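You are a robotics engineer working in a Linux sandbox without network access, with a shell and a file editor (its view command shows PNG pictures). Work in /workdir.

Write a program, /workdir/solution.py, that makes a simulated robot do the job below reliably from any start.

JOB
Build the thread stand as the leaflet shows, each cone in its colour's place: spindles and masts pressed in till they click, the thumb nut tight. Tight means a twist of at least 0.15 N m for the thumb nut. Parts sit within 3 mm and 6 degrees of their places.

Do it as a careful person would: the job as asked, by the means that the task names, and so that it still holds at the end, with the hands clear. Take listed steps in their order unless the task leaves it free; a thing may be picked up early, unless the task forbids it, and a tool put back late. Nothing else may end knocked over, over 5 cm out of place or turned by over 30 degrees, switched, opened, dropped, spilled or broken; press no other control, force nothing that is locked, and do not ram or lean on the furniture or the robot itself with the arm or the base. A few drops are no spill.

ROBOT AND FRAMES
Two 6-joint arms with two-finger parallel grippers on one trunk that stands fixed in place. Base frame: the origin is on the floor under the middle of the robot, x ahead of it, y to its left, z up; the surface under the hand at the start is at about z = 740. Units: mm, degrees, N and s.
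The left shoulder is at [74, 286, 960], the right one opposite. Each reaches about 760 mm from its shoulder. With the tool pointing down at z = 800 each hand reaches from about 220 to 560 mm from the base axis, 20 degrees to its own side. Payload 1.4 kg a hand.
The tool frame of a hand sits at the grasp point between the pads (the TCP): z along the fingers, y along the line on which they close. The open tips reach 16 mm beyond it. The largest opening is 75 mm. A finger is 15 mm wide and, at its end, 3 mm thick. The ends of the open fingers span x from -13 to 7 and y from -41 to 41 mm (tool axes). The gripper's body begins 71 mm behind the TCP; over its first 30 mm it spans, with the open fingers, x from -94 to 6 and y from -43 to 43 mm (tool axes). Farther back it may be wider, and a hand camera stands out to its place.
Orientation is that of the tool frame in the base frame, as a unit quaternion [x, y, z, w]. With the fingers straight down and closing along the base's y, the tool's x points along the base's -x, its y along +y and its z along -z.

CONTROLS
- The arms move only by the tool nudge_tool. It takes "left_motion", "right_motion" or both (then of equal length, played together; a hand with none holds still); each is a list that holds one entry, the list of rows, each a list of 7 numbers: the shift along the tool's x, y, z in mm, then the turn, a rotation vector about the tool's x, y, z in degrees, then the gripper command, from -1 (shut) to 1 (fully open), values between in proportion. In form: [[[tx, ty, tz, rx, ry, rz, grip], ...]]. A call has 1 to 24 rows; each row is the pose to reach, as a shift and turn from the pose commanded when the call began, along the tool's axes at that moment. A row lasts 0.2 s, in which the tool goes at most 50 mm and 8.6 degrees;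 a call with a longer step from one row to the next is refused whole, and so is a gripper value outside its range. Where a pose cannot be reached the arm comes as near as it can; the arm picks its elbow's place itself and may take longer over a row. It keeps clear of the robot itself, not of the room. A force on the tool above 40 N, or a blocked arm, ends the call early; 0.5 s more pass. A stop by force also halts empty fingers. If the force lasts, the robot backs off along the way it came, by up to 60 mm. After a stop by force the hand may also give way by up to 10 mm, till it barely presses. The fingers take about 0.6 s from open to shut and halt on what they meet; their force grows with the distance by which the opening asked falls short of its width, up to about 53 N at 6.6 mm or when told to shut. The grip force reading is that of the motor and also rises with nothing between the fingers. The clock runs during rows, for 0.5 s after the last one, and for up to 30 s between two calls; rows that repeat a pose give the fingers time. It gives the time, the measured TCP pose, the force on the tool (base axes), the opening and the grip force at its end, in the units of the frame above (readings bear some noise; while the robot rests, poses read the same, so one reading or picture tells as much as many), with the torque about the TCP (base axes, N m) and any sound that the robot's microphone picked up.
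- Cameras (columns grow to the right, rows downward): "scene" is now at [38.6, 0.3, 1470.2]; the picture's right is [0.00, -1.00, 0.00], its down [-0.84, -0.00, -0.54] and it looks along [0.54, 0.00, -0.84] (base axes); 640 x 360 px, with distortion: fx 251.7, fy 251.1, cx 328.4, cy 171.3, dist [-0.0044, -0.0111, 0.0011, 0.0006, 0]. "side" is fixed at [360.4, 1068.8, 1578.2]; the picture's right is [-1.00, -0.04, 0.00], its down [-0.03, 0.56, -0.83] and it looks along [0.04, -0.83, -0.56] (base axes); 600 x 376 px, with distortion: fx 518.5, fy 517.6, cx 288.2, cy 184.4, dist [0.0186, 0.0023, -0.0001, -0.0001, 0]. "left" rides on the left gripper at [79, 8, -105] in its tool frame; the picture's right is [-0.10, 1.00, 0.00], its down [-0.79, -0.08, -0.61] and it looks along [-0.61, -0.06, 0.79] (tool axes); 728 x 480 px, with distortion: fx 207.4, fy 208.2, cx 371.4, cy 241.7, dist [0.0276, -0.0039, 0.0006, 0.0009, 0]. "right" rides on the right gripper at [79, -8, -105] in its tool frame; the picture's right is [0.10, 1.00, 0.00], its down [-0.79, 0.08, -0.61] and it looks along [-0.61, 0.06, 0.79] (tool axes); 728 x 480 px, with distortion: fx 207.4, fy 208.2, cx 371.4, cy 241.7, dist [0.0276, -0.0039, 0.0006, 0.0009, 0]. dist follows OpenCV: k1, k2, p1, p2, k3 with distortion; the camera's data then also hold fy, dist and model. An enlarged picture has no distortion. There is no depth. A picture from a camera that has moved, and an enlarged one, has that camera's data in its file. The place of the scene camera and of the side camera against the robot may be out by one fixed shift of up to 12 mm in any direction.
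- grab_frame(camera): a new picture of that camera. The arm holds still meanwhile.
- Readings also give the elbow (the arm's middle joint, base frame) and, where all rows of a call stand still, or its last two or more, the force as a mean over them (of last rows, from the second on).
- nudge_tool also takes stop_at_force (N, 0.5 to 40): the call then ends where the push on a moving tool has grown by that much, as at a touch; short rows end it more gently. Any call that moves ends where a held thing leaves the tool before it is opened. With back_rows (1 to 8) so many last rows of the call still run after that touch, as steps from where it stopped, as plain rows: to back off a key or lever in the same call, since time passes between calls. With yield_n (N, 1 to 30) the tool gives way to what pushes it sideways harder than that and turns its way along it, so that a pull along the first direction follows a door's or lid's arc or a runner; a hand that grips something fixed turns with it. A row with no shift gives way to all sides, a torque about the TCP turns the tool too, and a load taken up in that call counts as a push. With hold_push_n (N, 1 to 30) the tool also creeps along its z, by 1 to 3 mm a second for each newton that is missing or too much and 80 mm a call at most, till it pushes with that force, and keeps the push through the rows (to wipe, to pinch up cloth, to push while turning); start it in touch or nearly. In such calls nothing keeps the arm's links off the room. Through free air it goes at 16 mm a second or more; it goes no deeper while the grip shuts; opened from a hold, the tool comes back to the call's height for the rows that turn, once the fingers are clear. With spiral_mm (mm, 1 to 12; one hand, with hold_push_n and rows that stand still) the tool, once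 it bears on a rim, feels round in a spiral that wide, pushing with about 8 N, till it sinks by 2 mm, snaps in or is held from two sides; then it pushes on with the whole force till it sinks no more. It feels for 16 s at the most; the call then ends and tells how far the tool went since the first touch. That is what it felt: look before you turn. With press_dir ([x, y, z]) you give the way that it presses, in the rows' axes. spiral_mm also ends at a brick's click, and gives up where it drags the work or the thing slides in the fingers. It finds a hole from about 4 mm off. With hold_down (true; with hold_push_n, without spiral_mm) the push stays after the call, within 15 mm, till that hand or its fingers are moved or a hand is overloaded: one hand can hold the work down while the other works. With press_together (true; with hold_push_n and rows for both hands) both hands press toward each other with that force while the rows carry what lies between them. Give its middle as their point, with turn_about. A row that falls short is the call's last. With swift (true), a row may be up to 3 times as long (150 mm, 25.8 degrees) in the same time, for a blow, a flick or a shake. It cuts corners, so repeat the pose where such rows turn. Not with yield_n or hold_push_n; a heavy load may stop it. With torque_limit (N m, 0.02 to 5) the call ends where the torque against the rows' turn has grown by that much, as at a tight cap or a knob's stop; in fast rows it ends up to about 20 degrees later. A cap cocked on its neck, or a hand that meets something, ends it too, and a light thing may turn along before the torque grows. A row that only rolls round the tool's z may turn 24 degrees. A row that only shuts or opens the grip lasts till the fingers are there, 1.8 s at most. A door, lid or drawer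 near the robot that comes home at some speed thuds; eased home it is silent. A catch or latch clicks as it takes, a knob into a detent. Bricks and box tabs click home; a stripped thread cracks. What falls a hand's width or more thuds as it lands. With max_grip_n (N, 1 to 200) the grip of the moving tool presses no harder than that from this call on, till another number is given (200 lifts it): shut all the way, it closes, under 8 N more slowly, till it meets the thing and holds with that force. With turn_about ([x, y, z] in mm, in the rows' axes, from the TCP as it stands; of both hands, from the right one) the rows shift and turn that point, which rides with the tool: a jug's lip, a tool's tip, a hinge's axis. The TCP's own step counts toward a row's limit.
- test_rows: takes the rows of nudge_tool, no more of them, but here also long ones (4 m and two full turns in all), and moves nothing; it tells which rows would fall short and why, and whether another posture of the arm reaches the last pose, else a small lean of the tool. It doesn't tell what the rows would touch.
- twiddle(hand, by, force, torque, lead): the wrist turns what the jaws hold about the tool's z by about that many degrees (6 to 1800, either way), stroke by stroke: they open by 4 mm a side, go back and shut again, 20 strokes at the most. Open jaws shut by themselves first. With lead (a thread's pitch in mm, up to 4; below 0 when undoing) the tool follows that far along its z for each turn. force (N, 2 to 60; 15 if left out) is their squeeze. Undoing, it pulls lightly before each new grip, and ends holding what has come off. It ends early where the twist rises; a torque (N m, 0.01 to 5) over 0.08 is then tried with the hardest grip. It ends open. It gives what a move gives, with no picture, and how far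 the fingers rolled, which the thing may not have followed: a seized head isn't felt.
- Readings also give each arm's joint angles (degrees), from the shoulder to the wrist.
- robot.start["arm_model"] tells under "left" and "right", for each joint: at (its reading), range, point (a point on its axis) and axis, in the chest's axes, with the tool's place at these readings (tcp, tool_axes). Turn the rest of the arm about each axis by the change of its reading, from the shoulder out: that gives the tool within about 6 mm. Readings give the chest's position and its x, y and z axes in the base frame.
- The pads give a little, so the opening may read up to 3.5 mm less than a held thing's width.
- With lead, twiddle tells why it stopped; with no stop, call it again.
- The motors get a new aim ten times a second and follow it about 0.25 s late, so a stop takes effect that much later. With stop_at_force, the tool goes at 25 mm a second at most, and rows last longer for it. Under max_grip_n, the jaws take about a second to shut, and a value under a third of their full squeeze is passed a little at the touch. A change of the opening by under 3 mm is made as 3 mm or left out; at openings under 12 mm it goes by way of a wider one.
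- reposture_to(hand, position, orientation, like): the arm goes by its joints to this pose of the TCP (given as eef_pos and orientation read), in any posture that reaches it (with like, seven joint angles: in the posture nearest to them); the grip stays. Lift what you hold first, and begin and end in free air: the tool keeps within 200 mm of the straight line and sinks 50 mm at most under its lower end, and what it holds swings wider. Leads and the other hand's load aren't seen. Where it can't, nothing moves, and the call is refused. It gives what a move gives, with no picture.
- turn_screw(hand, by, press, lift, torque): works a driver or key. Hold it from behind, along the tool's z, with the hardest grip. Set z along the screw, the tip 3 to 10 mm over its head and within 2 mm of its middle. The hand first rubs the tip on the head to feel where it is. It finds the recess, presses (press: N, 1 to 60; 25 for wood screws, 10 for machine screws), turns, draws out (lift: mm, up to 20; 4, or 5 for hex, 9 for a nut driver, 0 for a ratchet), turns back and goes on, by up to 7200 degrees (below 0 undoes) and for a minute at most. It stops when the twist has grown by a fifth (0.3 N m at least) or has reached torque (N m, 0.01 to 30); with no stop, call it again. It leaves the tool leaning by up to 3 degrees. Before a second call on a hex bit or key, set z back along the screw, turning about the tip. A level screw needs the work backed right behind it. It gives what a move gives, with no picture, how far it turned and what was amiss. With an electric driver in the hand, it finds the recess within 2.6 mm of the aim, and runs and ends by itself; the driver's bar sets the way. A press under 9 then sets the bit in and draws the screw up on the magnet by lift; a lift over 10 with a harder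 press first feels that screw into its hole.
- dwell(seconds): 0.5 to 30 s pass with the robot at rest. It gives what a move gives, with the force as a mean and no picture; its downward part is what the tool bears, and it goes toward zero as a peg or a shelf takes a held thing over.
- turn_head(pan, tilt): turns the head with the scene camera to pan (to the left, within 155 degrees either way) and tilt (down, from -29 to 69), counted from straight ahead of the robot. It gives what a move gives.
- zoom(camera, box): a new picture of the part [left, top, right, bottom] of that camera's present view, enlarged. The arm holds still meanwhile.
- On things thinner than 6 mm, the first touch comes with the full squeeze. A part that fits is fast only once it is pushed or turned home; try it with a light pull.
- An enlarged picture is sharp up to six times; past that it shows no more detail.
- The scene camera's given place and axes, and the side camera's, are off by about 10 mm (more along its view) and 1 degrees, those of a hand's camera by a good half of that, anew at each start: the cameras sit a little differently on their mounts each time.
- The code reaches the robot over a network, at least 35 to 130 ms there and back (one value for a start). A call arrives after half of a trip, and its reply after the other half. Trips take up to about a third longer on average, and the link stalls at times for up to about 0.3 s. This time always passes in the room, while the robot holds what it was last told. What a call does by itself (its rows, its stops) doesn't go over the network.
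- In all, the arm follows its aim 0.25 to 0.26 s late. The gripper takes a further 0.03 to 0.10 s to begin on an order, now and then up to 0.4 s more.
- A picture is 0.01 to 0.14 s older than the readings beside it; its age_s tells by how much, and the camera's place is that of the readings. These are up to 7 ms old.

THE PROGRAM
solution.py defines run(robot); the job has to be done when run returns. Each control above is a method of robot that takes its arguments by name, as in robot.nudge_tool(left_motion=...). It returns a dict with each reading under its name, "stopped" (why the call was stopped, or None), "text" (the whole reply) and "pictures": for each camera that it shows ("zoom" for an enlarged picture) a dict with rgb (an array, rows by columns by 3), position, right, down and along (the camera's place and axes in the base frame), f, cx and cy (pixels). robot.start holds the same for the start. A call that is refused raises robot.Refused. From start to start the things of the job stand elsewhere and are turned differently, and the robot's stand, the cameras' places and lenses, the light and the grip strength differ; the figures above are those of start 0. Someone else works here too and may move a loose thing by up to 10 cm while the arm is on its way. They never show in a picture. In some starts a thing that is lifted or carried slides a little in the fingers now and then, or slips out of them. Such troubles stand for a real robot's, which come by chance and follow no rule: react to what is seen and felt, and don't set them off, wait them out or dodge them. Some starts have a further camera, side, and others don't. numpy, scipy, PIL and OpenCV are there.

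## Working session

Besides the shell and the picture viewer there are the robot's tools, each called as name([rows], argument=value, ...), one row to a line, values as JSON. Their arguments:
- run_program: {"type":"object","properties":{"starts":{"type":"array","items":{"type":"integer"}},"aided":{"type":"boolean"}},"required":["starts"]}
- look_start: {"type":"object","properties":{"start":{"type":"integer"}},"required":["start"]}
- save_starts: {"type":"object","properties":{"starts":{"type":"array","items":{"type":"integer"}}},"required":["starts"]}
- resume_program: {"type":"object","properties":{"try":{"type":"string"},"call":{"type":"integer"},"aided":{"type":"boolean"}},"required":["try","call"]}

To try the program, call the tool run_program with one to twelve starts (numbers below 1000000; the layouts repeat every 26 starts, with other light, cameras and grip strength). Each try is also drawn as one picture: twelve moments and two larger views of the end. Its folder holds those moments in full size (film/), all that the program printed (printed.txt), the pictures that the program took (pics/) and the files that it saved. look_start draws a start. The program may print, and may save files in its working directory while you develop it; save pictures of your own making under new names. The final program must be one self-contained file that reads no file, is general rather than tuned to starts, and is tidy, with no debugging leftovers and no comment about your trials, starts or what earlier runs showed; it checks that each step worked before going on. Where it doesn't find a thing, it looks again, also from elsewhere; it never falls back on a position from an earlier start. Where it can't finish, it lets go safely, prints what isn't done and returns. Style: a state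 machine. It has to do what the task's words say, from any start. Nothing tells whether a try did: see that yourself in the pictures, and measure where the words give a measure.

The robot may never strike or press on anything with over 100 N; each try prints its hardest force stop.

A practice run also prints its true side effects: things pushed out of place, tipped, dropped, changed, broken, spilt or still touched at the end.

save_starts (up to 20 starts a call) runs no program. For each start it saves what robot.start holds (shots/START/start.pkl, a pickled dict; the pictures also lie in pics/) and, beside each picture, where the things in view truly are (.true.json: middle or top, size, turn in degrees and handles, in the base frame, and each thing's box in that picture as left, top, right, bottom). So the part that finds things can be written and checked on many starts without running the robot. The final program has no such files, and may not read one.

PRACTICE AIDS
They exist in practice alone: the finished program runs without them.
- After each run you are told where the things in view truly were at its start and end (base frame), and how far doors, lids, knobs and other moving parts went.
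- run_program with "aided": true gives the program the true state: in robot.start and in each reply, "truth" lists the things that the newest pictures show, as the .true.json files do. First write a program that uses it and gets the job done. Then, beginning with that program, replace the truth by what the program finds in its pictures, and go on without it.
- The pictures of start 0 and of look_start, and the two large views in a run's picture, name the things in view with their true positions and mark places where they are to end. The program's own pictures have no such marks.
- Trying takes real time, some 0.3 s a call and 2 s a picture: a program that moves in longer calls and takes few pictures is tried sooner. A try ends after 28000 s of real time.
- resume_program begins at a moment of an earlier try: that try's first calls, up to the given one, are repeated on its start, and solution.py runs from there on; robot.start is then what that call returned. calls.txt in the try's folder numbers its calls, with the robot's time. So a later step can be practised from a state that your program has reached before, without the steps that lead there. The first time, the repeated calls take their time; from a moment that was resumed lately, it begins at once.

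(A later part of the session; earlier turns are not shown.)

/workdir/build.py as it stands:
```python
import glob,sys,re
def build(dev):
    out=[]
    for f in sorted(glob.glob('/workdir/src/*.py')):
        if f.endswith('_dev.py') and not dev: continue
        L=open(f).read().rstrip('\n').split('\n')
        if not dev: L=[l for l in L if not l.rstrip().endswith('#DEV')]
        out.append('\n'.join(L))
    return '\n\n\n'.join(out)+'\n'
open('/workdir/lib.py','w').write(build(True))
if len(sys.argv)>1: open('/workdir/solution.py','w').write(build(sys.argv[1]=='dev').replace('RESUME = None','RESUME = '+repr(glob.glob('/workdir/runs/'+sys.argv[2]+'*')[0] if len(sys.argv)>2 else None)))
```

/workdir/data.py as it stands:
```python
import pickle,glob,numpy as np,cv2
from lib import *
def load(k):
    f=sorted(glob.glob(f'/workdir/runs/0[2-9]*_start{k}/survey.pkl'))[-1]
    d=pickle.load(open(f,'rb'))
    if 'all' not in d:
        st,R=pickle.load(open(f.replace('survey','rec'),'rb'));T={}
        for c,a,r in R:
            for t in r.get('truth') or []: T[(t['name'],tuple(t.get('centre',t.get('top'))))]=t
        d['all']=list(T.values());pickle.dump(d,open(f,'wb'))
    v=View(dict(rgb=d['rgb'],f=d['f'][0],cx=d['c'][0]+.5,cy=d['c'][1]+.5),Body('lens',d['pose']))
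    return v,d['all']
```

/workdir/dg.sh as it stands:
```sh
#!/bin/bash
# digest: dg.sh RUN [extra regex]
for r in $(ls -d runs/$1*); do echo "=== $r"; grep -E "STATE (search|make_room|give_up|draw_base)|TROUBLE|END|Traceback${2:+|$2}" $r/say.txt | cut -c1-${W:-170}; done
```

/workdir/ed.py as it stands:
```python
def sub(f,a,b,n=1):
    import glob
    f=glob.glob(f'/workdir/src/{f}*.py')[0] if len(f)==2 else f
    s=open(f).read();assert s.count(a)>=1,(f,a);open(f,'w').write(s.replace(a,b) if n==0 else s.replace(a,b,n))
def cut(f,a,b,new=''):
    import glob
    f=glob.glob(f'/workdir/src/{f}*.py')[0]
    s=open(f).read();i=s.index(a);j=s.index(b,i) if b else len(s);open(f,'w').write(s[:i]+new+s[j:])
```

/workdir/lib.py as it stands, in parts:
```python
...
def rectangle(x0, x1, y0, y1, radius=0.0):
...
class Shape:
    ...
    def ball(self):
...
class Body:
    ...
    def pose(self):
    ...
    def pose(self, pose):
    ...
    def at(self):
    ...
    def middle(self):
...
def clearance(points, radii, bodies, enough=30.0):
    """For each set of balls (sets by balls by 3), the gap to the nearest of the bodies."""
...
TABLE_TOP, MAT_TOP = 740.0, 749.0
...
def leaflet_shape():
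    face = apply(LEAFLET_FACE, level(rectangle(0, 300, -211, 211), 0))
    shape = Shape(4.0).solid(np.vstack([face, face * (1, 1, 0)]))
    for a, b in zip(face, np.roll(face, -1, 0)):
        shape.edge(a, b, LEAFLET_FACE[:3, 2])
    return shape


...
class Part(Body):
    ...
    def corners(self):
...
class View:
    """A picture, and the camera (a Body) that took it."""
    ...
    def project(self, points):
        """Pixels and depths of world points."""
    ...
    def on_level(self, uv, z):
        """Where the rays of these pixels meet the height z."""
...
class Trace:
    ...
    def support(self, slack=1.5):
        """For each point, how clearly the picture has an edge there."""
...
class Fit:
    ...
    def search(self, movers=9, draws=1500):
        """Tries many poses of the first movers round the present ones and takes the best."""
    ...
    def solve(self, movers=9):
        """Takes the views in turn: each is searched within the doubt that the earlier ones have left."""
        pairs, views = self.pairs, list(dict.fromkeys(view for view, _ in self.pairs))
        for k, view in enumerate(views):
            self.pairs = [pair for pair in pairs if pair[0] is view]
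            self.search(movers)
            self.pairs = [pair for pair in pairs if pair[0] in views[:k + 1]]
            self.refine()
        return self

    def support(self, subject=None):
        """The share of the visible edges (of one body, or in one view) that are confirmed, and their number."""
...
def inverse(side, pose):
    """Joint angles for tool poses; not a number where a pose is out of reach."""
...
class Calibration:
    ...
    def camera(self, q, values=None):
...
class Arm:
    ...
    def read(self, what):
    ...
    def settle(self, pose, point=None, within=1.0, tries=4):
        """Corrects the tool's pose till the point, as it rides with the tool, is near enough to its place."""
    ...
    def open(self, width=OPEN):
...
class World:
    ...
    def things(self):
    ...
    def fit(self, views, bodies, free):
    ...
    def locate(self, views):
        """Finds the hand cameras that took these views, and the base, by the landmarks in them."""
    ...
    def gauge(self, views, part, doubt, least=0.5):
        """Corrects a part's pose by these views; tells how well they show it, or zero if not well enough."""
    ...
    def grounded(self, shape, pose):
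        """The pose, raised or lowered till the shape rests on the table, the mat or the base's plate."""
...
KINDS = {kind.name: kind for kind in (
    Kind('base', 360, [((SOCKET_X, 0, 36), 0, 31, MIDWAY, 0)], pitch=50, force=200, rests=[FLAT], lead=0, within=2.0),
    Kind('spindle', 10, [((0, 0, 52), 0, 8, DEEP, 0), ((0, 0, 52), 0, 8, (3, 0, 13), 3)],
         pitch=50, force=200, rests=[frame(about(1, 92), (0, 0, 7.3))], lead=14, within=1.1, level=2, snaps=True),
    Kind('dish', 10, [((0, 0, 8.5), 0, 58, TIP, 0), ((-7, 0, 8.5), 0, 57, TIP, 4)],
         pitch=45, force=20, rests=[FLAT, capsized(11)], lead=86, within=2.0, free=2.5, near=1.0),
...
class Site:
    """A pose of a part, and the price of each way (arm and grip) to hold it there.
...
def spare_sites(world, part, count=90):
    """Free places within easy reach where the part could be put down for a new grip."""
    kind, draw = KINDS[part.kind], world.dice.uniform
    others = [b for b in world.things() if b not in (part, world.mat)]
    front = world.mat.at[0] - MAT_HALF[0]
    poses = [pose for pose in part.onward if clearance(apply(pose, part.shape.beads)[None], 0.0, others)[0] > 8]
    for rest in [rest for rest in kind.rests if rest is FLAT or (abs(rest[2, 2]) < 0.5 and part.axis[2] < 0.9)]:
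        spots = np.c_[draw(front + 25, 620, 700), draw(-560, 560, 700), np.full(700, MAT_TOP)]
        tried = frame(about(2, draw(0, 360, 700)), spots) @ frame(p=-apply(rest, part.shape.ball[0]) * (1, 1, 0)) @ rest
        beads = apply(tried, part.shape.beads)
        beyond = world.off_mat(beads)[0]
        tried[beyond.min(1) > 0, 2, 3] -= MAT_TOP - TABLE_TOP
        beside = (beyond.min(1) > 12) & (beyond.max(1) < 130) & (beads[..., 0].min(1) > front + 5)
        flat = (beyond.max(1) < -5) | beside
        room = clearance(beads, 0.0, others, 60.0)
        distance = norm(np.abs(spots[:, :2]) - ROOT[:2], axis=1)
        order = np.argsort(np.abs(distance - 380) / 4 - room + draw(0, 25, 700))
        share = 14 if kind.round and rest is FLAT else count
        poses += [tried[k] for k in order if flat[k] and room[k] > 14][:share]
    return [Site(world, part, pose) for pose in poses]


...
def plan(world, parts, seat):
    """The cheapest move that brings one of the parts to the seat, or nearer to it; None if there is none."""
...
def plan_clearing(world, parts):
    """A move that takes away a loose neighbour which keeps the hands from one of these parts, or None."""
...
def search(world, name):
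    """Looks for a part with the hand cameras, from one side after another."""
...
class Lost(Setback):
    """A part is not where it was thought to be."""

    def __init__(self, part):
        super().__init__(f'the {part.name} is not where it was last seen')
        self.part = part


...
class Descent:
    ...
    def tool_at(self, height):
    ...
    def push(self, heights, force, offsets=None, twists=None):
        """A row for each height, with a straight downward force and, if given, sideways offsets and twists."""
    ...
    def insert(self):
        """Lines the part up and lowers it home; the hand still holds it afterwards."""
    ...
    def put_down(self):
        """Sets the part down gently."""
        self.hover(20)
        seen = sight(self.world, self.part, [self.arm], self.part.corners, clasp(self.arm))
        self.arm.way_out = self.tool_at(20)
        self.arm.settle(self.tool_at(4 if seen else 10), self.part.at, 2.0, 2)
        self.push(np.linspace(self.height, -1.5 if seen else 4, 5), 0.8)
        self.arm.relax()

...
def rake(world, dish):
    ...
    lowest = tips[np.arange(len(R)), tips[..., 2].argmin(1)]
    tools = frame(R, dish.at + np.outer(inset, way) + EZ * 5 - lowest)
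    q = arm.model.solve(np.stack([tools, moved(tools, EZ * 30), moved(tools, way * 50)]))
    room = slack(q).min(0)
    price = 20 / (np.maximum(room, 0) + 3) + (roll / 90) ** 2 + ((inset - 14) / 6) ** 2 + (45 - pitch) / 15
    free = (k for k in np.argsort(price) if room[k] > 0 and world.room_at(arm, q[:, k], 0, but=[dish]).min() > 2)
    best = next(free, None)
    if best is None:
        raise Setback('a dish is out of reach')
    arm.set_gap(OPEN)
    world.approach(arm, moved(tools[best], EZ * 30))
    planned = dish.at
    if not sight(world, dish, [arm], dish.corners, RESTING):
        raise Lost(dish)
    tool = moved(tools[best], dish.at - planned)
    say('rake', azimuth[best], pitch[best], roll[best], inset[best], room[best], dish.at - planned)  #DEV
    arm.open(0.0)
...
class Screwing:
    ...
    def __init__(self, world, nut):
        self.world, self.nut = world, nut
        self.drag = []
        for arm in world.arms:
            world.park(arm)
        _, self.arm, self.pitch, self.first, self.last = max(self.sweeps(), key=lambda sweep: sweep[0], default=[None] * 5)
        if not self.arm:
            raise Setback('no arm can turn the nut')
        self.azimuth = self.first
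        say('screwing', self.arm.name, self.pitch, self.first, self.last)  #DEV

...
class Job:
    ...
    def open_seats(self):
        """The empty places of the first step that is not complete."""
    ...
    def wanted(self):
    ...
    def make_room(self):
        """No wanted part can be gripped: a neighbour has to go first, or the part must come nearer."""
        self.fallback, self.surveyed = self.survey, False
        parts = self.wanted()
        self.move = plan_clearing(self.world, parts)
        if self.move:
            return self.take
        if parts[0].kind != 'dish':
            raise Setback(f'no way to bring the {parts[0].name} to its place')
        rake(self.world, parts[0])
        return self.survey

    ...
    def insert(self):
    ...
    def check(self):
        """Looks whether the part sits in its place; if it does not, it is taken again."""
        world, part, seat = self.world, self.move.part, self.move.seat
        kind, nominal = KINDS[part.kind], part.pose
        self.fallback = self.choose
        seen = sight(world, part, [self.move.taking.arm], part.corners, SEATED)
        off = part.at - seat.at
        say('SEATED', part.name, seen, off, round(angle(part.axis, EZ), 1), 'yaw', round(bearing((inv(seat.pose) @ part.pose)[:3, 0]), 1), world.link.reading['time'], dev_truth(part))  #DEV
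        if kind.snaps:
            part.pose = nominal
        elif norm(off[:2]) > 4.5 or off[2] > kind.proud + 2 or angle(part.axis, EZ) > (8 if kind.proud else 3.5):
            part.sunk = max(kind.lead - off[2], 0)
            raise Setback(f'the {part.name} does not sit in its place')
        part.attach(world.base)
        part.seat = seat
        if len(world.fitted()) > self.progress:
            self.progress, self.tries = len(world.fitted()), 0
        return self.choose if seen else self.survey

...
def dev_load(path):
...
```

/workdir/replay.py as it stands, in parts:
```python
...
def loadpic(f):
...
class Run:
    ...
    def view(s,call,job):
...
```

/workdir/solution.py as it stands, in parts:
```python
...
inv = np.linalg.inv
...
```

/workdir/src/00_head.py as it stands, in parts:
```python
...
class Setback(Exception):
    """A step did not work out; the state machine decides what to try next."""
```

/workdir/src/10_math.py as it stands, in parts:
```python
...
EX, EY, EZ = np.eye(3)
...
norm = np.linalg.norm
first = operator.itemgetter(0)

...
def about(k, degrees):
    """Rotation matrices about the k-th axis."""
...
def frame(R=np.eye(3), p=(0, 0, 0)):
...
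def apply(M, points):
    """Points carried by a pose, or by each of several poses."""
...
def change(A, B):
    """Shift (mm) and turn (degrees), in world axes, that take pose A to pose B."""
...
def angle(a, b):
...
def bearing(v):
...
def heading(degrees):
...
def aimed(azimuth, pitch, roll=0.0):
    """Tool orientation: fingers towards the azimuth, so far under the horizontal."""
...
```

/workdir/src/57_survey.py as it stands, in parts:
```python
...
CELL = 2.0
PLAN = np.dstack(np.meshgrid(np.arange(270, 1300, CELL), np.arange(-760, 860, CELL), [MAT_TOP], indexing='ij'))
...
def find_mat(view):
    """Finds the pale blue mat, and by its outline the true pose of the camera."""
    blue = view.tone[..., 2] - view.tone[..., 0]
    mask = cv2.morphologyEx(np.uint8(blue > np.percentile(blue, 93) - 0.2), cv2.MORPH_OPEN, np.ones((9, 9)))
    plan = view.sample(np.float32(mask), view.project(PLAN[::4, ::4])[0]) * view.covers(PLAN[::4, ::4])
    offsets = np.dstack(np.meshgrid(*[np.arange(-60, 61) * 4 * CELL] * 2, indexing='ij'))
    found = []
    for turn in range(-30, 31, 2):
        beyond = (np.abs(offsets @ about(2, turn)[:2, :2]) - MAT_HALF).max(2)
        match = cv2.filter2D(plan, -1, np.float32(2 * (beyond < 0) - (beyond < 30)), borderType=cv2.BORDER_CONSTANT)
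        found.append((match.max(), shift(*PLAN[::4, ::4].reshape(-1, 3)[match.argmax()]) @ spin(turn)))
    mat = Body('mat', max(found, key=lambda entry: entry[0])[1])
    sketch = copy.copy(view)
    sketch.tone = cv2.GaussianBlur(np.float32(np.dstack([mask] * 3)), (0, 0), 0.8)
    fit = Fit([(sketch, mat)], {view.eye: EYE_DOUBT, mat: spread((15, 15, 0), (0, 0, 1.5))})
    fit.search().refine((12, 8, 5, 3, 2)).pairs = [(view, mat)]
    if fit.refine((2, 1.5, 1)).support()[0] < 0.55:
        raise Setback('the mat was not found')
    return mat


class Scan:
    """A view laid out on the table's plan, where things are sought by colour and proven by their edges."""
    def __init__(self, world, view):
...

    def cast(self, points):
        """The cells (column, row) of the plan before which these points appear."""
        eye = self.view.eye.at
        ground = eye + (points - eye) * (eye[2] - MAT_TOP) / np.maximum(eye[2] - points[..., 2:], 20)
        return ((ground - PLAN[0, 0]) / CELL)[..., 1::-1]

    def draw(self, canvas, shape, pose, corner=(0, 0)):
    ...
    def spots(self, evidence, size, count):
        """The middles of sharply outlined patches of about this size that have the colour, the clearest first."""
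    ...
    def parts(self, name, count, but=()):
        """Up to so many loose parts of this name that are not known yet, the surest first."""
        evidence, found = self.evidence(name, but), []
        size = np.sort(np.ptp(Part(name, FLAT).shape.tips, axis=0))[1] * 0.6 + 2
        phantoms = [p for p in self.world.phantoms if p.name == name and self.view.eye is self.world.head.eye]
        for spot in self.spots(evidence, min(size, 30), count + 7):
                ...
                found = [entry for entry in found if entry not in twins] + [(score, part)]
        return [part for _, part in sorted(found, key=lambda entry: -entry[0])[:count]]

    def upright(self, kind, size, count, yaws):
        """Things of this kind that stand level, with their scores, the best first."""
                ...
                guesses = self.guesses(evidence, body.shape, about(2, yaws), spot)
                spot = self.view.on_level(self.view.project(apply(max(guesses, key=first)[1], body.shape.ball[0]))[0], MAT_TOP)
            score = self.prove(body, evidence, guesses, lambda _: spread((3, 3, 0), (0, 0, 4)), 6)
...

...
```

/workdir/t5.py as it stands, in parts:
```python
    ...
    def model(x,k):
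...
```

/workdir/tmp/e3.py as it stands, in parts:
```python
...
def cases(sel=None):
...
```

```bash
cd /workdir; python3 - <<'E'
from ed import *
import re,glob
sub('10',"first = operator.itemgetter(0)","by_score = operator.itemgetter(0)")
sub('57',"self.view.on_level(self.view.project(apply(max(guesses, key=first)[1], body.shape.ball[0]))[0], MAT_TOP)","self.backdrop(apply(max(guesses, key=by_score)[1], body.shape.ball[0]))")
sub('57','''    def cast(self, points):
        """The cells (column, row) of the plan before which these points appear."""
        eye = self.view.eye.at
        ground = eye + (points - eye) * (eye[2] - MAT_TOP) / np.maximum(eye[2] - points[..., 2:], 20)
        return ((ground - PLAN[0, 0]) / CELL)[..., 1::-1]
''','''    def backdrop(self, points):
        """The spots of the plan before which these points appear."""
        eye = self.view.eye.at
        return eye + (points - eye) * (eye[2] - MAT_TOP) / np.maximum(eye[2] - points[..., 2:], 20)

    def cast(self, points):
        """The cells (column, row) of these points' spots."""
        return ((self.backdrop(points) - PLAN[0, 0]) / CELL)[..., 1::-1]
''')
for f in glob.glob('src/*.py'):
    s=open(f).read();t=s.replace("key=lambda entry: entry[0]","key=by_score").replace("key=lambda entry: -entry[0]","key=by_score, reverse=True").replace("key=lambda sweep: sweep[0]","key=by_score")
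    if t!=s: open(f,'w').write(t)
sub('25',"rectangle(0, 300, -211, 211)","rectangle(0, 297, -210, 210)")
E
python3 build.py dev; cat > tmp/e4.py <<'E'
import sys;sys.path.insert(0,'/workdir/tmp');sys.path.insert(0,'/workdir')
from e3 import *
import time
for k,w,v in cases():
    s=Scan(w,v);t=time.time();F=s.upright('leaflet',120,2,np.arange(-40,41,4))
    print(k,[(round(float(sc),2),b.at.round(),round(bearing(b.pose[:3,0]))) for sc,b in F],round(time.time()-t,1))
E
python3 tmp/e4.py
```

```text
026_start0 [(0.89, array([730., -85., 740.]), -4), (0.89, array([730., -85., 740.]), -4)] 2.1
026_start28 [(0.92, array([762.,  72., 740.]), 0)] 1.8
027_start53 [(0.82, array([759., -21., 740.]), -13), (0.82, array([759., -21., 740.]), -13)] 2.0
027_start56 [(0.89, array([ 708., -104.,  740.]), -6), (0.89, array([ 708., -104.,  740.]), -6)] 2.0
027_start57 [(0.93, array([718., -72., 740.]), 10), (0.93, array([718., -72., 740.]), 10)] 2.0
027_start62 [(0.83, array([781., -15., 740.]), -1), (0.83, array([781., -15., 740.]), -1)] 2.2
027_start64 [(0.91, array([ 728., -136.,  740.]), -2), (0.91, array([ 728., -136.,  740.]), -2)] 1.9
027_start65 [(0.77, array([695., -93., 740.]), 1), (0.77, array([695., -93., 740.]), 1)] 2.0
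26 [(0.97, array([700., -71., 740.]), -4), (0.97, array([700., -71., 740.]), -4)] 1.9
27 [(0.99, array([779.,  12., 740.]), -12), (0.98, array([785.,  10., 740.]), -12)] 1.9
28 [(1.21, array([763.,  73., 740.]), -1)] 1.8
29 [(0.82, array([723., -81., 740.]), -2), (0.82, array([723., -81., 740.]), -2)] 1.9
30 [(1.08, array([ 719., -109.,  740.]), -5), (1.08, array([ 719., -109.,  740.]), -5)] 1.8
31 [(1.12, array([724., -54., 740.]), 11), (1.12, array([724., -54., 740.]), 11)] 1.9
32 [(1.02, array([700., -56., 740.]), 9)] 1.8
33 [(1.12, array([771.,  58., 740.]), 4), (1.12, array([771.,  58., 740.]), 4)] 1.8
34 [(0.96, array([707., -47., 740.]), -9), (0.96, array([707., -47., 740.]), -9)] 1.9
35 [(0.97, array([690., -67., 740.]), 6), (0.97, array([690., -67., 740.]), 6)] 2.1
36 [(1.15, array([799., -30., 740.]), -4), (1.15, array([799., -30., 740.]), -4)] 1.9
37 [(0.98, array([722., -85., 740.]), -5), (0.98, array([722., -85., 740.]), -5)] 2.0
```

```bash
cd /workdir; python3 - <<'E'
from ed import *
sub('25',"rectangle(0, 297, -210, 210)","rectangle(0, 300, -211, 211)")
E
python3 - <<'E'
from replay import *
r=Run('027_start64')
rows=r.log[348][1]['left_motion'][0]
open('solution.py','w').write('''
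import numpy as np
from scipy.spatial.transform import Rotation as R
ROWS=np.array(%r)
def M(r):
    m=np.eye(4);m[:3,:3]=R.from_rotvec(r[3:6],degrees=True).as_matrix();m[:3,3]=r[:3];return m
def show(robot,tag):
    t=robot.grab_frame(camera='left')['truth']
    print(tag,[(x['centre'],x['tilt']) for x in t if 'yellow' in x['name']])
def run(robot):
    cur=np.eye(4);show(robot,'start')
    for a,b in ((0,4),(4,8),(8,10),(10,11),(11,12),(12,13),(13,14),(14,15),(15,17)):
        S=[np.linalg.inv(cur)@M(r) for r in ROWS[a:b]]
        rep=robot.nudge_tool(left_motion=[[list(s[:3,3])+list(R.from_matrix(s[:3,:3]).as_rotvec(degrees=True))+[ROWS[0,6]] for s in S]])
        cur=M(ROWS[b-1]);show(robot,(rep['time'],rep['left_eef_pos']))
    for k in range(3):
        rep=robot.dwell(seconds=0.5);show(robot,rep['time'])
'''%rows)
E
```

```text
(no output)
```

resume_program(try="027_start64", call=348, aided=true)

```text
start 64: the program ran to its end; ended at 679 s after 25 calls; force stops 0; side effects: none; picture: runs/028_start64/film.png
truly, at the start (base frame, mm): cone dish middle [600.0, 352.0, 754.0], turned 178.0 degrees; cone holder middle [392.0, 253.0, 771.0], turned -55.0 degrees; navy thread cone middle [488.0, 245.0, 801.0], turned 69.0 degrees; cone dish middle [349.0, -20.0, 754.0], turned -108.0 degrees; cone holder middle [341.0, 184.0, 771.0], turned -12.0 degrees; pink thread cone middle [586.0, 196.0, 801.0], turned 81.0 degrees; cone dish middle [432.0, 133.0, 754.0], turned 46.0 degrees; cone holder middle [681.0, 117.0, 754.0], turned 80.0 degrees; yellow thread cone middle [758.0, 214.0, 792.0], turned -106.0 degrees; thread guide middle [410.0, -506.0, 753.0], turned -167.0 degrees; spacer collar middle [380.0, -415.0, 761.0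], turned -90.0 degrees; spindle middle [380.0, -240.0, 802.0], turned -90.0 degrees; spindle middle [380.0, -295.0, 802.0], turned -90.0 degrees; spindle middle [380.0, -350.0, 802.0], turned -90.0 degrees; black mast middle [455.0, -250.0, 818.0], turned -90.0 degrees; silver mast middle [455.0, -325.0, 826.0], turned -90.0 degrees
truly, at the end (base frame, mm): cone dish middle [500.0, -51.0, 774.0], turned 146.0 degrees; cone holder middle [499.0, 34.0, 795.0], turned -77.0 degrees; navy thread cone middle [498.0, 34.0, 825.0], turned 48.0 degrees; cone dish middle [499.0, 35.0, 774.0], turned -98.0 degrees; cone holder middle [499.0, -50.0, 795.0], turned -66.0 degrees; pink thread cone middle [498.0, -50.0, 825.0], turned 40.0 degrees; cone dish middle [500.0, -136.0, 774.0], turned 15.0 degrees; cone holder middle [499.0, -135.0, 795.0], turned 67.0 degrees; yellow thread cone middle [695.0, 142.0, 762.0], turned -21.0 degrees; thread guide middle [410.0, -506.0, 753.0], turned -167.0 degrees; spacer collar middle [380.0, -415.0, 761.0], turned -90.0 degrees; spindle middle [499.0, -50.0, 805.0], turned -70.0 degrees; spindle middle [500.0, -135.0, 805.0], turned -69.0 degrees; spindle middle [499.0, 35.0, 805.0], turned -49.0 degrees; black mast middle [455.0, -250.0, 818.0], turned -90.0 degrees; silver mast middle [455.0, -325.0, 826.0], turned -90.0 degrees
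start [([758.0, 214.0, 792.0], 0)]
(666.4, [447.5, 63.7, 953.9]) [([758.0, 214.0, 792.0], 0)]
(668.0, [554.2, 87.6, 937.6]) [([758.0, 214.0, 792.0], 0)]
(669.2, [607.8, 114.5, 918.4]) [([758.0, 214.0, 792.0], 0)]
(670.1, [632.7, 129.7, 904.2]) [([758.0, 214.0, 792.0], 0)]
(671.1, [657.7, 148.7, 892.4]) [([758.0, 214.0, 792.0], 0)]
(672.0, [680.3, 168.7, 878.6]) [([758.0, 214.0, 792.0], 0)]
(673.0, [697.8, 188.0, 866.0]) [([707.0, 157.0, 763.0], 95)]
(673.9, [713.7, 208.5, 848.9]) [([695.0, 142.0, 762.0], 95)]
(675.0, [722.0, 219.9, 842.0]) [([695.0, 142.0, 762.0], 95)]
676.3 [([695.0, 142.0, 762.0], 95)]
677.5 [([695.0, 142.0, 762.0], 95)]
678.8 [([695.0, 142.0, 762.0], 95)]
```

```bash
cd /workdir; python3 - <<'E'
from ed import *
sub('70',"kind, nominal = KINDS[part.kind], part.pose","kind, nominal = KINDS[part.kind], inv(seat.pose) @ part.pose")
sub('70',"            part.pose = nominal\n","            part.pose = seat.pose @ nominal\n")
sub('70',"""        if parts[0].kind != 'dish':
            raise Setback(f'no way to bring the {parts[0].name} to its place')
""","""        if parts[0].kind != 'dish':
            raise Lost(parts[0], 'cannot be gripped where it seems to lie')
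""")
sub('60','''    def __init__(self, part):
        super().__init__(f'the {part.name} is not where it was last seen')
''','''    def __init__(self, part, why='is not where it was last seen'):
        super().__init__(f'the {part.name} {why}')
''')
sub('60',"        raise Setback('a dish is out of reach')","        raise Lost(dish, 'is out of reach')")
sub('55',"    return [Site(world, part, pose) for pose in poses]","    return [Site(world, part, pose, drop=6 if part.parent else 0) for pose in poses]")
sub('60',"""        self.arm.settle(self.tool_at(4 if seen else 10), self.part.at, 2.0, 2)
        self.push(np.linspace(self.height, -1.5 if seen else 4, 5), 0.8)
""","""        self.arm.settle(self.tool_at(4 + self.reach.drop if seen else 10), self.part.at, 2.0, 2)
        self.push(np.linspace(self.height, (self.reach.drop or -1.5) if seen else 6, 5), 0.8)
""")
E
python3 build.py dev; python3 ov.py 027_start57 3 0.62 184 186 189 192 209 f11
```

```text
(no output)
```

View /workdir/tmp/m.png

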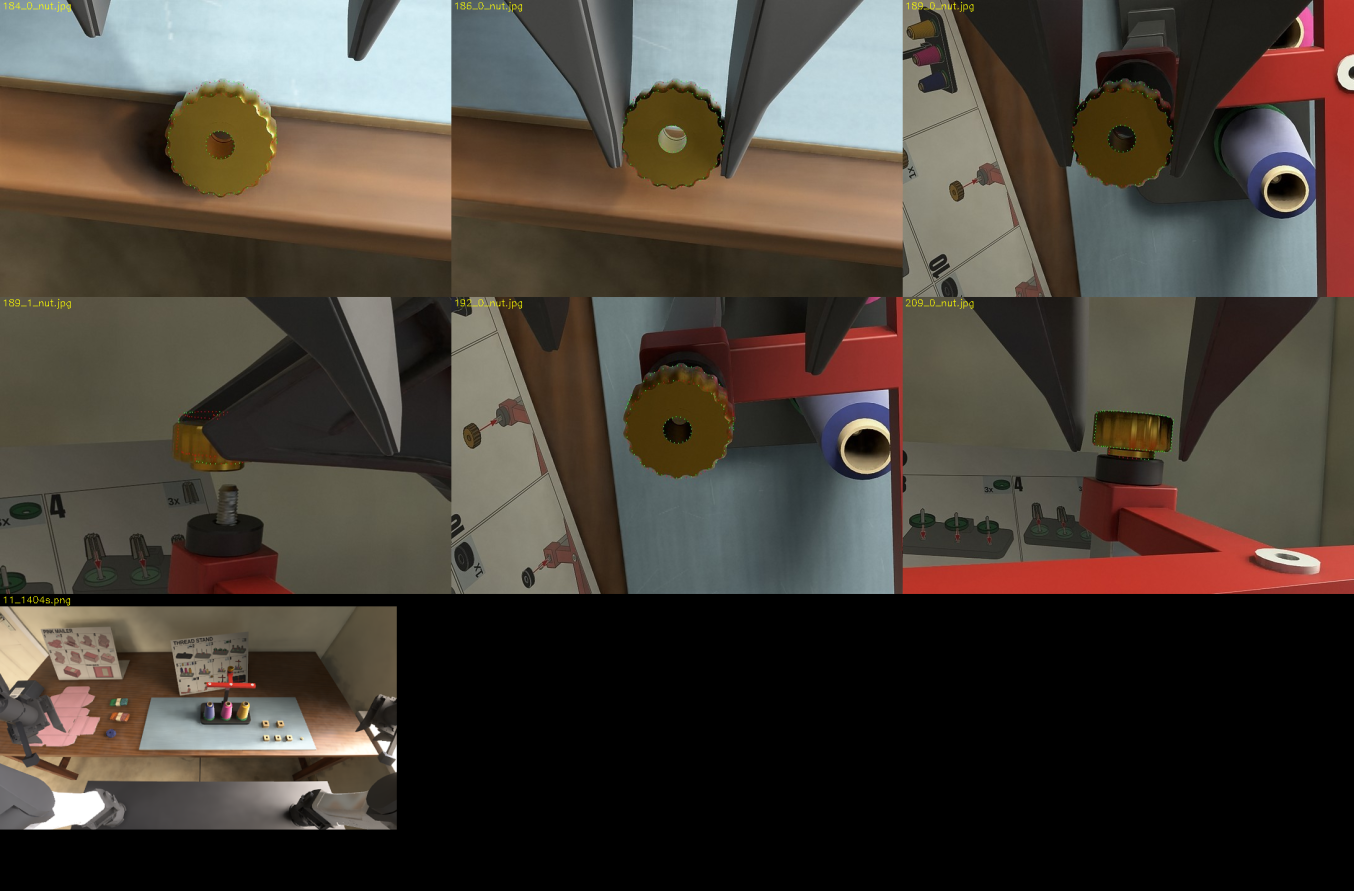

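```bash
cd /workdir; python3 - <<'E'
from ed import *
sub('30',"""            self.pairs = [pair for pair in pairs if pair[0] is view]
            self.search(movers)
""","""            self.pairs = [pair for pair in pairs if pair[0] is view]
            self.cov = inv(0.93 * inv(self.prior) + 0.07 * inv(self.cov))
            self.search(movers)
""")
E
python3 build.py dev; cat > tmp/e5.py <<'E'
import sys;sys.path.insert(0,'/workdir')
from replay import *
r=Run('027_start57')
for f in sorted(glob.glob(r.dir+'/sights/*.pkl'),key=lambda f:int(os.path.basename(f)[:-4])):
    c=int(os.path.basename(f)[:-4]);w,p,arms,D=dev_load(f)
    if len(arms)<2: continue
    V=[View(loadpic(r.pics[c-1+k]),a.eye) for k,a in enumerate(arms)]
    ok=w.locate(V);b=p.pose;s=w.gauge(V,p,D[0]);fit=w.fit(V,[p],{p:D[0]})
    print(c,p.name,ok,change(b,p.pose).round(1),[round(fit.support(v)[0],2) for v in V])
E
python3 tmp/e5.py; grep -B1 "aligned 2" runs/027_start57/say.txt | grep fit | cut -c1-110
cat > tmp/cover.py <<'E'
import sys;sys.path.insert(0,'/workdir')
from replay import *
import time
dice=np.random.default_rng(int(sys.argv[1]))
for d in sorted(glob.glob('runs/02[67]_*')):
    r=Run(d[5:])
    for c,n,f in r.cks:
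        if n!='choose': continue
        j=dev_load(f)[0];w=j.world
        seats=j.open_seats()
        if not seats or not j.wanted(): continue
        p=j.wanted()[dice.integers(len(j.wanted()))]
        if p.kind in('spindle','black mast','silver mast','collar') or p.at[0]>850: continue
        for a in w.arms:
            a.q=inverse(a.side, frame(aimed(40 * a.side, 65), (270, 500 * a.side, 1030)));a.eye.pose=a.model.camera(a.q)
        home=p.pose;m0=p.middle
        for rep in range(2):
            for t in range(30):
                rest=KINDS[p.kind].rests[1 if p.kind=='cone' or (p.kind=='holder' and rep) else 0]
                R=about(2,dice.uniform(0,360))@rest[:3,:3];mid=m0+95*heading(dice.uniform(0,360))
                p.pose=w.grounded(p.shape,frame(R,mid-R@p.shape.ball[0]))
                if clearance(p.corners[None],0.,[b for b in w.things() if b not in(p,w.mat)])[0]>5 and mid[0]>w.mat.at[0]-165: break
            t=time.process_time();seat=next(s for s in seats if s.name==p.name);m=plan(w,[p],seat)
            how='' if m else 'clear' if plan_clearing(w,[p]) else 'NONE'
            print(d[5:],c,p.name,p.middle.round(),round(angle(p.axis,EZ)),'r',round(min(norm((p.middle-a.root)[:2]) for a in w.arms)),m and round(m.price),how,round(time.process_time()-t,1),flush=True)
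E
nohup nice -n 19 python3 tmp/cover.py 1 > tmp/cover.txt 2>&1 &
```

```text
135 spindle True [-0.8 -0.1  0.5  0.2 -0.6 -0. ] [0.77, 0.83]
251 holder True [ 0.  -0.4 -0.1 -0.   0.3  0.2] [0.86, 0.81]
299 holder True [ 0.3 -0.4 -0.1  0.1  0.1 -0.7] [0.84, 0.82]
333 holder True [-2.4 -1.3 -0.  -1.1  1.9  0.2] [0.81, 0.88]
438 black mast True [ 0.6  0.2  0.2  0.1 -2.   0.1] [0.93, 0.92]
445 black mast True [ 0.1  0.1  0.1  0.  -0.1  0. ] [0.91, 0.93]
526 collar True [-1.2 -1.2  0.3 -0.4  0.3 -0.3] [0.8, 0.86]
555 nut True [-0.3  0.6 -3.  -1.4  0.5  0.2] [0.56, 0.8]
[135] fit44 spindle sup 0.79/182 spindle[-0.8 -0.1 0.5 0.2 -0.6 -0.0] 0.77 0.83
[251] fit89 holder sup 0.84/587 holder[0.0 -0.4 -0.1 -0.1 0.4 11.2] 0.86 0.81
[299] fit110 holder sup 0.83/626 holder[0.3 -0.4 -0.1 0.2 -0.0 10.2] 0.84 0.82
[333] fit117 holder sup 0.68/621 holder[-1.4 -0.6 -0.2 -0.3 1.3 11.2] 0.86 0.43
[438] fit157 black mast sup 0.92/232 black mast[0.6 0.2 0.3 0.1 -2.0 0.0] 0.93 0.92
[445] fit159 black mast sup 0.92/307 black mast[0.0 0.0 0.1 0.0 -0.1 -0.0] 0.91 0.93
[526] fit180 collar sup 0.81/136 collar[-1.4 -1.4 0.4 -0.3 0.4 -0.3] 0.80 0.85
[555] fit190 nut sup 0.51/173 nut[-0.1 0.0 -0.3 -0.5 -0.4 -0.2] 0.67 0.24
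```

run_program(starts=[58,59,61,63,66,67], aided=true)

```text
start 58: the program ran to its end; ended at 1336 s after 753 calls; force stops 0; side effects: none; picture: runs/029_start58/film.png
truly, at the start (base frame, mm): cone dish middle [506.0, 312.0, 754.0], turned 116.0 degrees; cone holder middle [369.0, 213.0, 771.0], turned 125.0 degrees; navy thread cone middle [702.0, 433.0, 762.0], turned -44.0 degrees; cone dish middle [521.0, 217.0, 754.0], turned 151.0 degrees; cone holder middle [515.0, 422.0, 762.0], turned 90.0 degrees; pink thread cone middle [596.0, 130.0, 801.0], turned 178.0 degrees; cone dish middle [445.0, 129.0, 754.0], turned -173.0 degrees; cone holder middle [356.0, 433.0, 762.0], turned 81.0 degrees; yellow thread cone middle [769.0, 249.0, 792.0], turned 21.0 degrees; thread guide middle [578.0, -340.0, 757.0], turned -90.0 degrees; spacer collar middle [380.0, -415.0, 761.0], turned -90.0 degrees; spindle middle [380.0, -240.0, 802.0], turned -90.0 degrees; spindle middle [380.0, -295.0, 802.0], turned -90.0 degrees; spindle middle [380.0, -350.0, 802.0], turned -90.0 degrees; black mast middle [455.0, -250.0, 818.0], turned -90.0 degrees; silver mast middle [455.0, -325.0, 826.0], turned -90.0 degrees
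truly, at the end (base frame, mm): cone dish middle [499.0, -135.0, 774.0], turned 107.0 degrees; cone holder middle [499.0, -51.0, 795.0], turned 77.0 degrees; navy thread cone middle [499.0, 34.0, 825.0], turned -47.0 degrees; cone dish middle [499.0, 35.0, 774.0], turned 132.0 degrees; cone holder middle [499.0, 35.0, 795.0], turned 9.0 degrees; pink thread cone middle [500.0, -51.0, 825.0], turned 158.0 degrees; cone dish middle [499.0, -51.0, 774.0], turned 157.0 degrees; cone holder middle [499.0, -135.0, 795.0], turned 46.0 degrees; yellow thread cone middle [499.0, -137.0, 825.0], turned 10.0 degrees; thread guide middle [534.0, -49.0, 1002.0], turned -92.0 degrees; spacer collar middle [566.0, -51.0, 1014.0], turned -44.0 degrees; spindle middle [499.0, -50.0, 805.0], turned -59.0 degrees; spindle middle [499.0, 35.0, 805.0], turned -60.0 degrees; spindle middle [499.0, -135.0, 805.0], turned -68.0 degrees; black mast middle [566.0, -50.0, 838.0], turned -90.0 degrees; silver mast middle [566.0, -50.0, 956.0], turned -90.0 degrees
The thread stand is built and its nut is tight.

start 59: the program ran to its end; ended at 1451 s after 832 calls; force stops 0; side effects: none; picture: runs/029_start59/film.png
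truly, at the start (base frame, mm): cone dish middle [689.0, 355.0, 754.0], turned 95.0 degrees; cone holder middle [548.0, 177.0, 771.0], turned 27.0 degrees; navy thread cone middle [640.0, 206.0, 801.0], turned -59.0 degrees; cone dish middle [475.0, 279.0, 754.0], turned 162.0 degrees; cone holder middle [388.0, -7.0, 771.0], turned 88.0 degrees; pink thread cone middle [604.0, 505.0, 762.0], turned -176.0 degrees; cone dish middle [456.0, 71.0, 754.0], turned -154.0 degrees; cone holder middle [577.0, 356.0, 771.0], turned 121.0 degrees; yellow thread cone middle [475.0, 499.0, 792.0], turned -125.0 degrees; thread guide middle [695.0, -331.0, 757.0], turned -163.0 degrees; spacer collar middle [430.0, -365.0, 761.0], turned -90.0 degrees; spindle middle [430.0, -190.0, 802.0], turned -90.0 degrees; spindle middle [430.0, -245.0, 802.0], turned -90.0 degrees; spindle middle [430.0, -300.0, 802.0], turned -90.0 degrees; black mast middle [505.0, -200.0, 818.0], turned -90.0 degrees; silver mast middle [505.0, -275.0, 826.0], turned -90.0 degrees
truly, at the end (base frame, mm): cone dish middle [532.0, 60.0, 774.0], turned 64.0 degrees; cone holder middle [531.0, -25.0, 795.0], turned 19.0 degrees; navy thread cone middle [531.0, 60.0, 825.0], turned -69.0 degrees; cone dish middle [530.0, -111.0, 774.0], turned 151.0 degrees; cone holder middle [532.0, 60.0, 795.0], turned -164.0 degrees; pink thread cone middle [530.0, -26.0, 825.0], turned 20.0 degrees; cone dish middle [530.0, -26.0, 774.0], turned -175.0 degrees; cone holder middle [529.0, -110.0, 795.0], turned 89.0 degrees; yellow thread cone middle [529.0, -109.0, 825.0], turned -156.0 degrees; thread guide middle [566.0, -25.0, 1002.0], turned -92.0 degrees; spacer collar middle [598.0, -27.0, 1014.0],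 turned -67.0 degrees; spindle middle [531.0, -25.0, 805.0], turned -71.0 degrees; spindle middle [532.0, 60.0, 805.0], turned -60.0 degrees; spindle middle [529.0, -110.0, 805.0], turned -72.0 degrees; black mast middle [598.0, -26.0, 838.0], turned -90.0 degrees; silver mast middle [598.0, -26.0, 956.0], turned -90.0 degrees
The thread stand is built and its nut is tight.

start 61: the program ran to its end; ended at 277 s after 156 calls; force stops 0; side effects: none; picture: runs/029_start61/film.png
truly, at the start (base frame, mm): cone dish middle [625.0, 140.0, 754.0], turned 140.0 degrees; cone holder middle [393.0, 369.0, 771.0], turned -175.0 degrees; navy thread cone middle [737.0, 393.0, 792.0], turned 72.0 degrees; cone dish middle [511.0, 221.0, 754.0], turned 100.0 degrees; cone holder middle [528.0, 145.0, 771.0], turned -86.0 degrees; pink thread cone middle [342.0, 60.0, 801.0], turned 58.0 degrees; cone dish middle [386.0, -58.0, 754.0], turned 9.0 degrees; cone holder middle [434.0, 250.0, 771.0], turned -114.0 degrees; yellow thread cone middle [727.0, 239.0, 762.0], turned 100.0 degrees; thread guide middle [553.0, -301.0, 757.0], turned 93.0 degrees; spacer collar middle [380.0, -415.0, 761.0], turned -90.0 degrees; spindle middle [380.0, -240.0, 802.0], turned -90.0 degrees; spindle middle [380.0, -295.0, 802.0], turned -90.0 degrees; spindle middle [380.0, -350.0, 802.0], turned -90.0 degrees; black mast middle [455.0, -250.0, 818.0], turned -90.0 degrees; silver mast middle [455.0, -325.0, 826.0], turned -90.0 degrees
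truly, at the end (base frame, mm): cone dish middle [625.0, 140.0, 754.0], turned 140.0 degrees; cone holder middle [393.0, 369.0, 771.0], turned -175.0 degrees; navy thread cone middle [737.0, 393.0, 792.0], turned 72.0 degrees; cone dish middle [511.0, 221.0, 754.0], turned 100.0 degrees; cone holder middle [528.0, 145.0, 771.0], turned -86.0 degrees; pink thread cone middle [342.0, 60.0, 801.0], turned 58.0 degrees; cone dish middle [386.0, -58.0, 754.0], turned 8.0 degrees; cone holder middle [434.0, 250.0, 771.0], turned -114.0 degrees; yellow thread cone middle [727.0, 239.0, 762.0], turned 100.0 degrees; thread guide middle [553.0, -302.0, 757.0], turned 93.0 degrees; spacer collar middle [380.0, -415.0, 761.0], turned -90.0 degrees; spindle middle [502.0, -36.0, 805.0], turned -73.0 degrees; spindle middle [506.0, 49.0, 806.0], turned -84.0 degrees; spindle middle [380.0, -350.0, 802.0], turned -90.0 degrees; black mast middle [455.0, -250.0, 818.0], turned -90.0 degrees; silver mast middle [455.0, -325.0, 826.0], turned -90.0 degrees
Stopped because there is no place to put the spindle down.
Not fitted: spindle, spindle, dish, dish, dish, holder, holder, holder, pink cone, navy cone, yellow cone, black mast, silver mast, guide, collar, nut. The nut is not tight.

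start 63: the program ran to its end; ended at 428 s after 338 calls; force stops 0; side effects: none; picture: runs/029_start63/film.png
truly, at the start (base frame, mm): cone dish middle [451.0, 60.0, 754.0], turned 6.0 degrees; cone holder middle [419.0, 137.0, 771.0], turned -112.0 degrees; navy thread cone middle [468.0, 446.0, 762.0], turned -168.0 degrees; cone dish middle [525.0, 274.0, 754.0], turned 89.0 degrees; cone holder middle [428.0, 274.0, 771.0], turned 105.0 degrees; pink thread cone middle [594.0, 356.0, 801.0], turned 89.0 degrees; cone dish middle [744.0, 217.0, 745.0], turned 80.0 degrees; cone holder middle [410.0, -26.0, 771.0], turned -108.0 degrees; yellow thread cone middle [676.0, 340.0, 801.0], turned -89.0 degrees; thread guide middle [606.0, -299.0, 757.0], turned 109.0 degrees; spacer collar middle [430.0, -415.0, 761.0], turned -90.0 degrees; spindle middle [430.0, -240.0, 802.0], turned -90.0 degrees; spindle middle [430.0, -295.0, 802.0], turned -90.0 degrees; spindle middle [430.0, -350.0, 802.0], turned -90.0 degrees; black mast middle [505.0, -250.0, 818.0], turned -90.0 degrees; silver mast middle [505.0, -325.0, 826.0], turned -90.0 degrees
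truly, at the end (base frame, mm): cone dish middle [551.0, -50.0, 774.0], turned -14.0 degrees; cone holder middle [419.0, 137.0, 771.0], turned -112.0 degrees; navy thread cone middle [468.0, 446.0, 762.0], turned -168.0 degrees; cone dish middle [550.0, 35.0, 774.0], turned 80.0 degrees; cone holder middle [428.0, 274.0, 771.0], turned 105.0 degrees; pink thread cone middle [594.0, 356.0, 801.0], turned 89.0 degrees; cone dish middle [744.0, 217.0, 745.0], turned 80.0 degrees; cone holder middle [410.0, -26.0, 771.0], turned -108.0 degrees; yellow thread cone middle [676.0, 340.0, 801.0], turned -90.0 degrees; thread guide middle [606.0, -299.0, 757.0], turned 109.0 degrees; spacer collar middle [430.0, -415.0, 761.0], turned -90.0 degrees; spindle middle [550.0, -50.0, 805.0], turned -80.0 degrees; spindle middle [550.0, 35.0, 805.0], turned -60.0 degrees; spindle middle [550.0, -135.0, 805.0], turned -60.0 degrees; black mast middle [505.0, -250.0, 818.0], turned -90.0 degrees; silver mast middle [505.0, -325.0, 826.0], turned -90.0 degrees
Stopped because the dish is out of reach.
Not fitted: dish, holder, holder, holder, pink cone, navy cone, yellow cone, black mast, silver mast, guide, collar, nut. The nut is not tight.

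start 66: the program ran to its end; ended at 691 s after 478 calls; force stops 0; side effects: none; picture: runs/029_start66/film.png
truly, at the start (base frame, mm): cone dish middle [430.0, 186.0, 754.0], turned 170.0 degrees; cone holder middle [395.0, 274.0, 771.0], turned 58.0 degrees; navy thread cone middle [465.0, 10.0, 801.0], turned 179.0 degrees; cone dish middle [517.0, 377.0, 753.0], turned -6.0 degrees; cone holder middle [379.0, 53.0, 771.0], turned -123.0 degrees; pink thread cone middle [674.0, 142.0, 801.0], turned -148.0 degrees; cone dish middle [609.0, 287.0, 754.0], turned 95.0 degrees; cone holder middle [441.0, -127.0, 771.0], turned -112.0 degrees; yellow thread cone middle [787.0, 356.0, 762.0], turned -104.0 degrees; thread guide middle [657.0, -368.0, 757.0], turned -163.0 degrees; spacer collar middle [430.0, -415.0, 761.0], turned -90.0 degrees; spindle middle [430.0, -240.0, 802.0], turned -90.0 degrees; spindle middle [430.0, -295.0, 802.0], turned -90.0 degrees; spindle middle [430.0, -350.0, 802.0], turned -90.0 degrees; black mast middle [505.0, -250.0, 818.0], turned -90.0 degrees; silver mast middle [505.0, -325.0, 826.0], turned -90.0 degrees
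truly, at the end (base frame, mm): cone dish middle [550.0, -50.0, 774.0], turned 118.0 degrees; cone holder middle [550.0, -135.0, 795.0], turned 21.0 degrees; navy thread cone middle [550.0, 36.0, 825.0], turned -173.0 degrees; cone dish middle [551.0, -135.0, 774.0], turned -96.0 degrees; cone holder middle [550.0, -50.0, 795.0], turned -145.0 degrees; pink thread cone middle [550.0, -49.0, 825.0], turned 179.0 degrees; cone dish middle [550.0, 35.0, 774.0], turned 34.0 degrees; cone holder middle [550.0, 34.0, 795.0], turned -91.0 degrees; yellow thread cone middle [787.0, 356.0, 762.0], turned -104.0 degrees; thread guide middle [657.0, -368.0, 757.0], turned -163.0 degrees; spacer collar middle [430.0, -415.0, 761.0], turned -90.0 degrees; spindle middle [550.0, -50.0, 805.0], turned -81.0 degrees; spindle middle [550.0, -135.0, 805.0], turned -71.0 degrees; spindle middle [550.0, 35.0, 805.0], turned -47.0 degrees; black mast middle [505.0, -250.0, 818.0], turned -90.0 degrees; silver mast middle [505.0, -325.0, 826.0], turned -90.0 degrees
Stopped because the yellow cone cannot be gripped where it seems to lie.
Not fitted: yellow cone, black mast, silver mast, guide, collar, nut. The nut is not tight.

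start 67: the program ran to its end; ended at 1594 s after 970 calls; force stops 0; side effects: none; picture: runs/029_start67/film.png
truly, at the start (base frame, mm): cone dish middle [530.0, 320.0, 754.0], turned -90.0 degrees; cone holder middle [720.0, 122.0, 754.0], turned 102.0 degrees; navy thread cone middle [534.0, 140.0, 801.0], turned -64.0 degrees; cone dish middle [526.0, 412.0, 745.0], turned -18.0 degrees; cone holder middle [679.0, 20.0, 771.0], turned 117.0 degrees; pink thread cone middle [571.0, 234.0, 801.0], turned -161.0 degrees; cone dish middle [383.0, -50.0, 754.0], turned 13.0 degrees; cone holder middle [457.0, 61.0, 771.0], turned -156.0 degrees; yellow thread cone middle [785.0, 242.0, 792.0], turned 3.0 degrees; thread guide middle [655.0, -364.0, 757.0], turned 24.0 degrees; spacer collar middle [430.0, -415.0, 761.0], turned -90.0 degrees; spindle middle [430.0, -240.0, 802.0], turned -90.0 degrees; spindle middle [430.0, -295.0, 802.0], turned -90.0 degrees; spindle middle [430.0, -350.0, 802.0], turned -90.0 degrees; black mast middle [505.0, -250.0, 818.0], turned -90.0 degrees; silver mast middle [505.0, -325.0, 826.0], turned -90.0 degrees
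truly, at the end (base frame, mm): cone dish middle [534.0, -144.0, 774.0], turned -125.0 degrees; cone holder middle [534.0, -144.0, 795.0], turned 78.0 degrees; navy thread cone middle [534.0, 25.0, 825.0], turned -68.0 degrees; cone dish middle [536.0, 26.0, 774.0], turned -48.0 degrees; cone holder middle [535.0, 27.0, 795.0], turned 111.0 degrees; pink thread cone middle [535.0, -59.0, 825.0], turned 171.0 degrees; cone dish middle [535.0, -59.0, 774.0], turned -8.0 degrees; cone holder middle [535.0, -59.0, 795.0], turned -149.0 degrees; yellow thread cone middle [535.0, -143.0, 825.0], turned -8.0 degrees; thread guide middle [570.0, -58.0, 1002.0], turned -92.0 degrees; spacer collar middle [602.0, -60.0, 1014.0], turned -46.0 degrees; spindle middle [535.0, -59.0, 805.0], turned -84.0 degrees; spindle middle [536.0, 26.0, 805.0], turned -61.0 degrees; spindle middle [534.0, -144.0, 805.0], turned -59.0 degrees; black mast middle [602.0, -59.0, 838.0], turned -90.0 degrees; silver mast middle [602.0, -59.0, 956.0], turned -90.0 degrees
The thread stand is built and its nut is tight.
```

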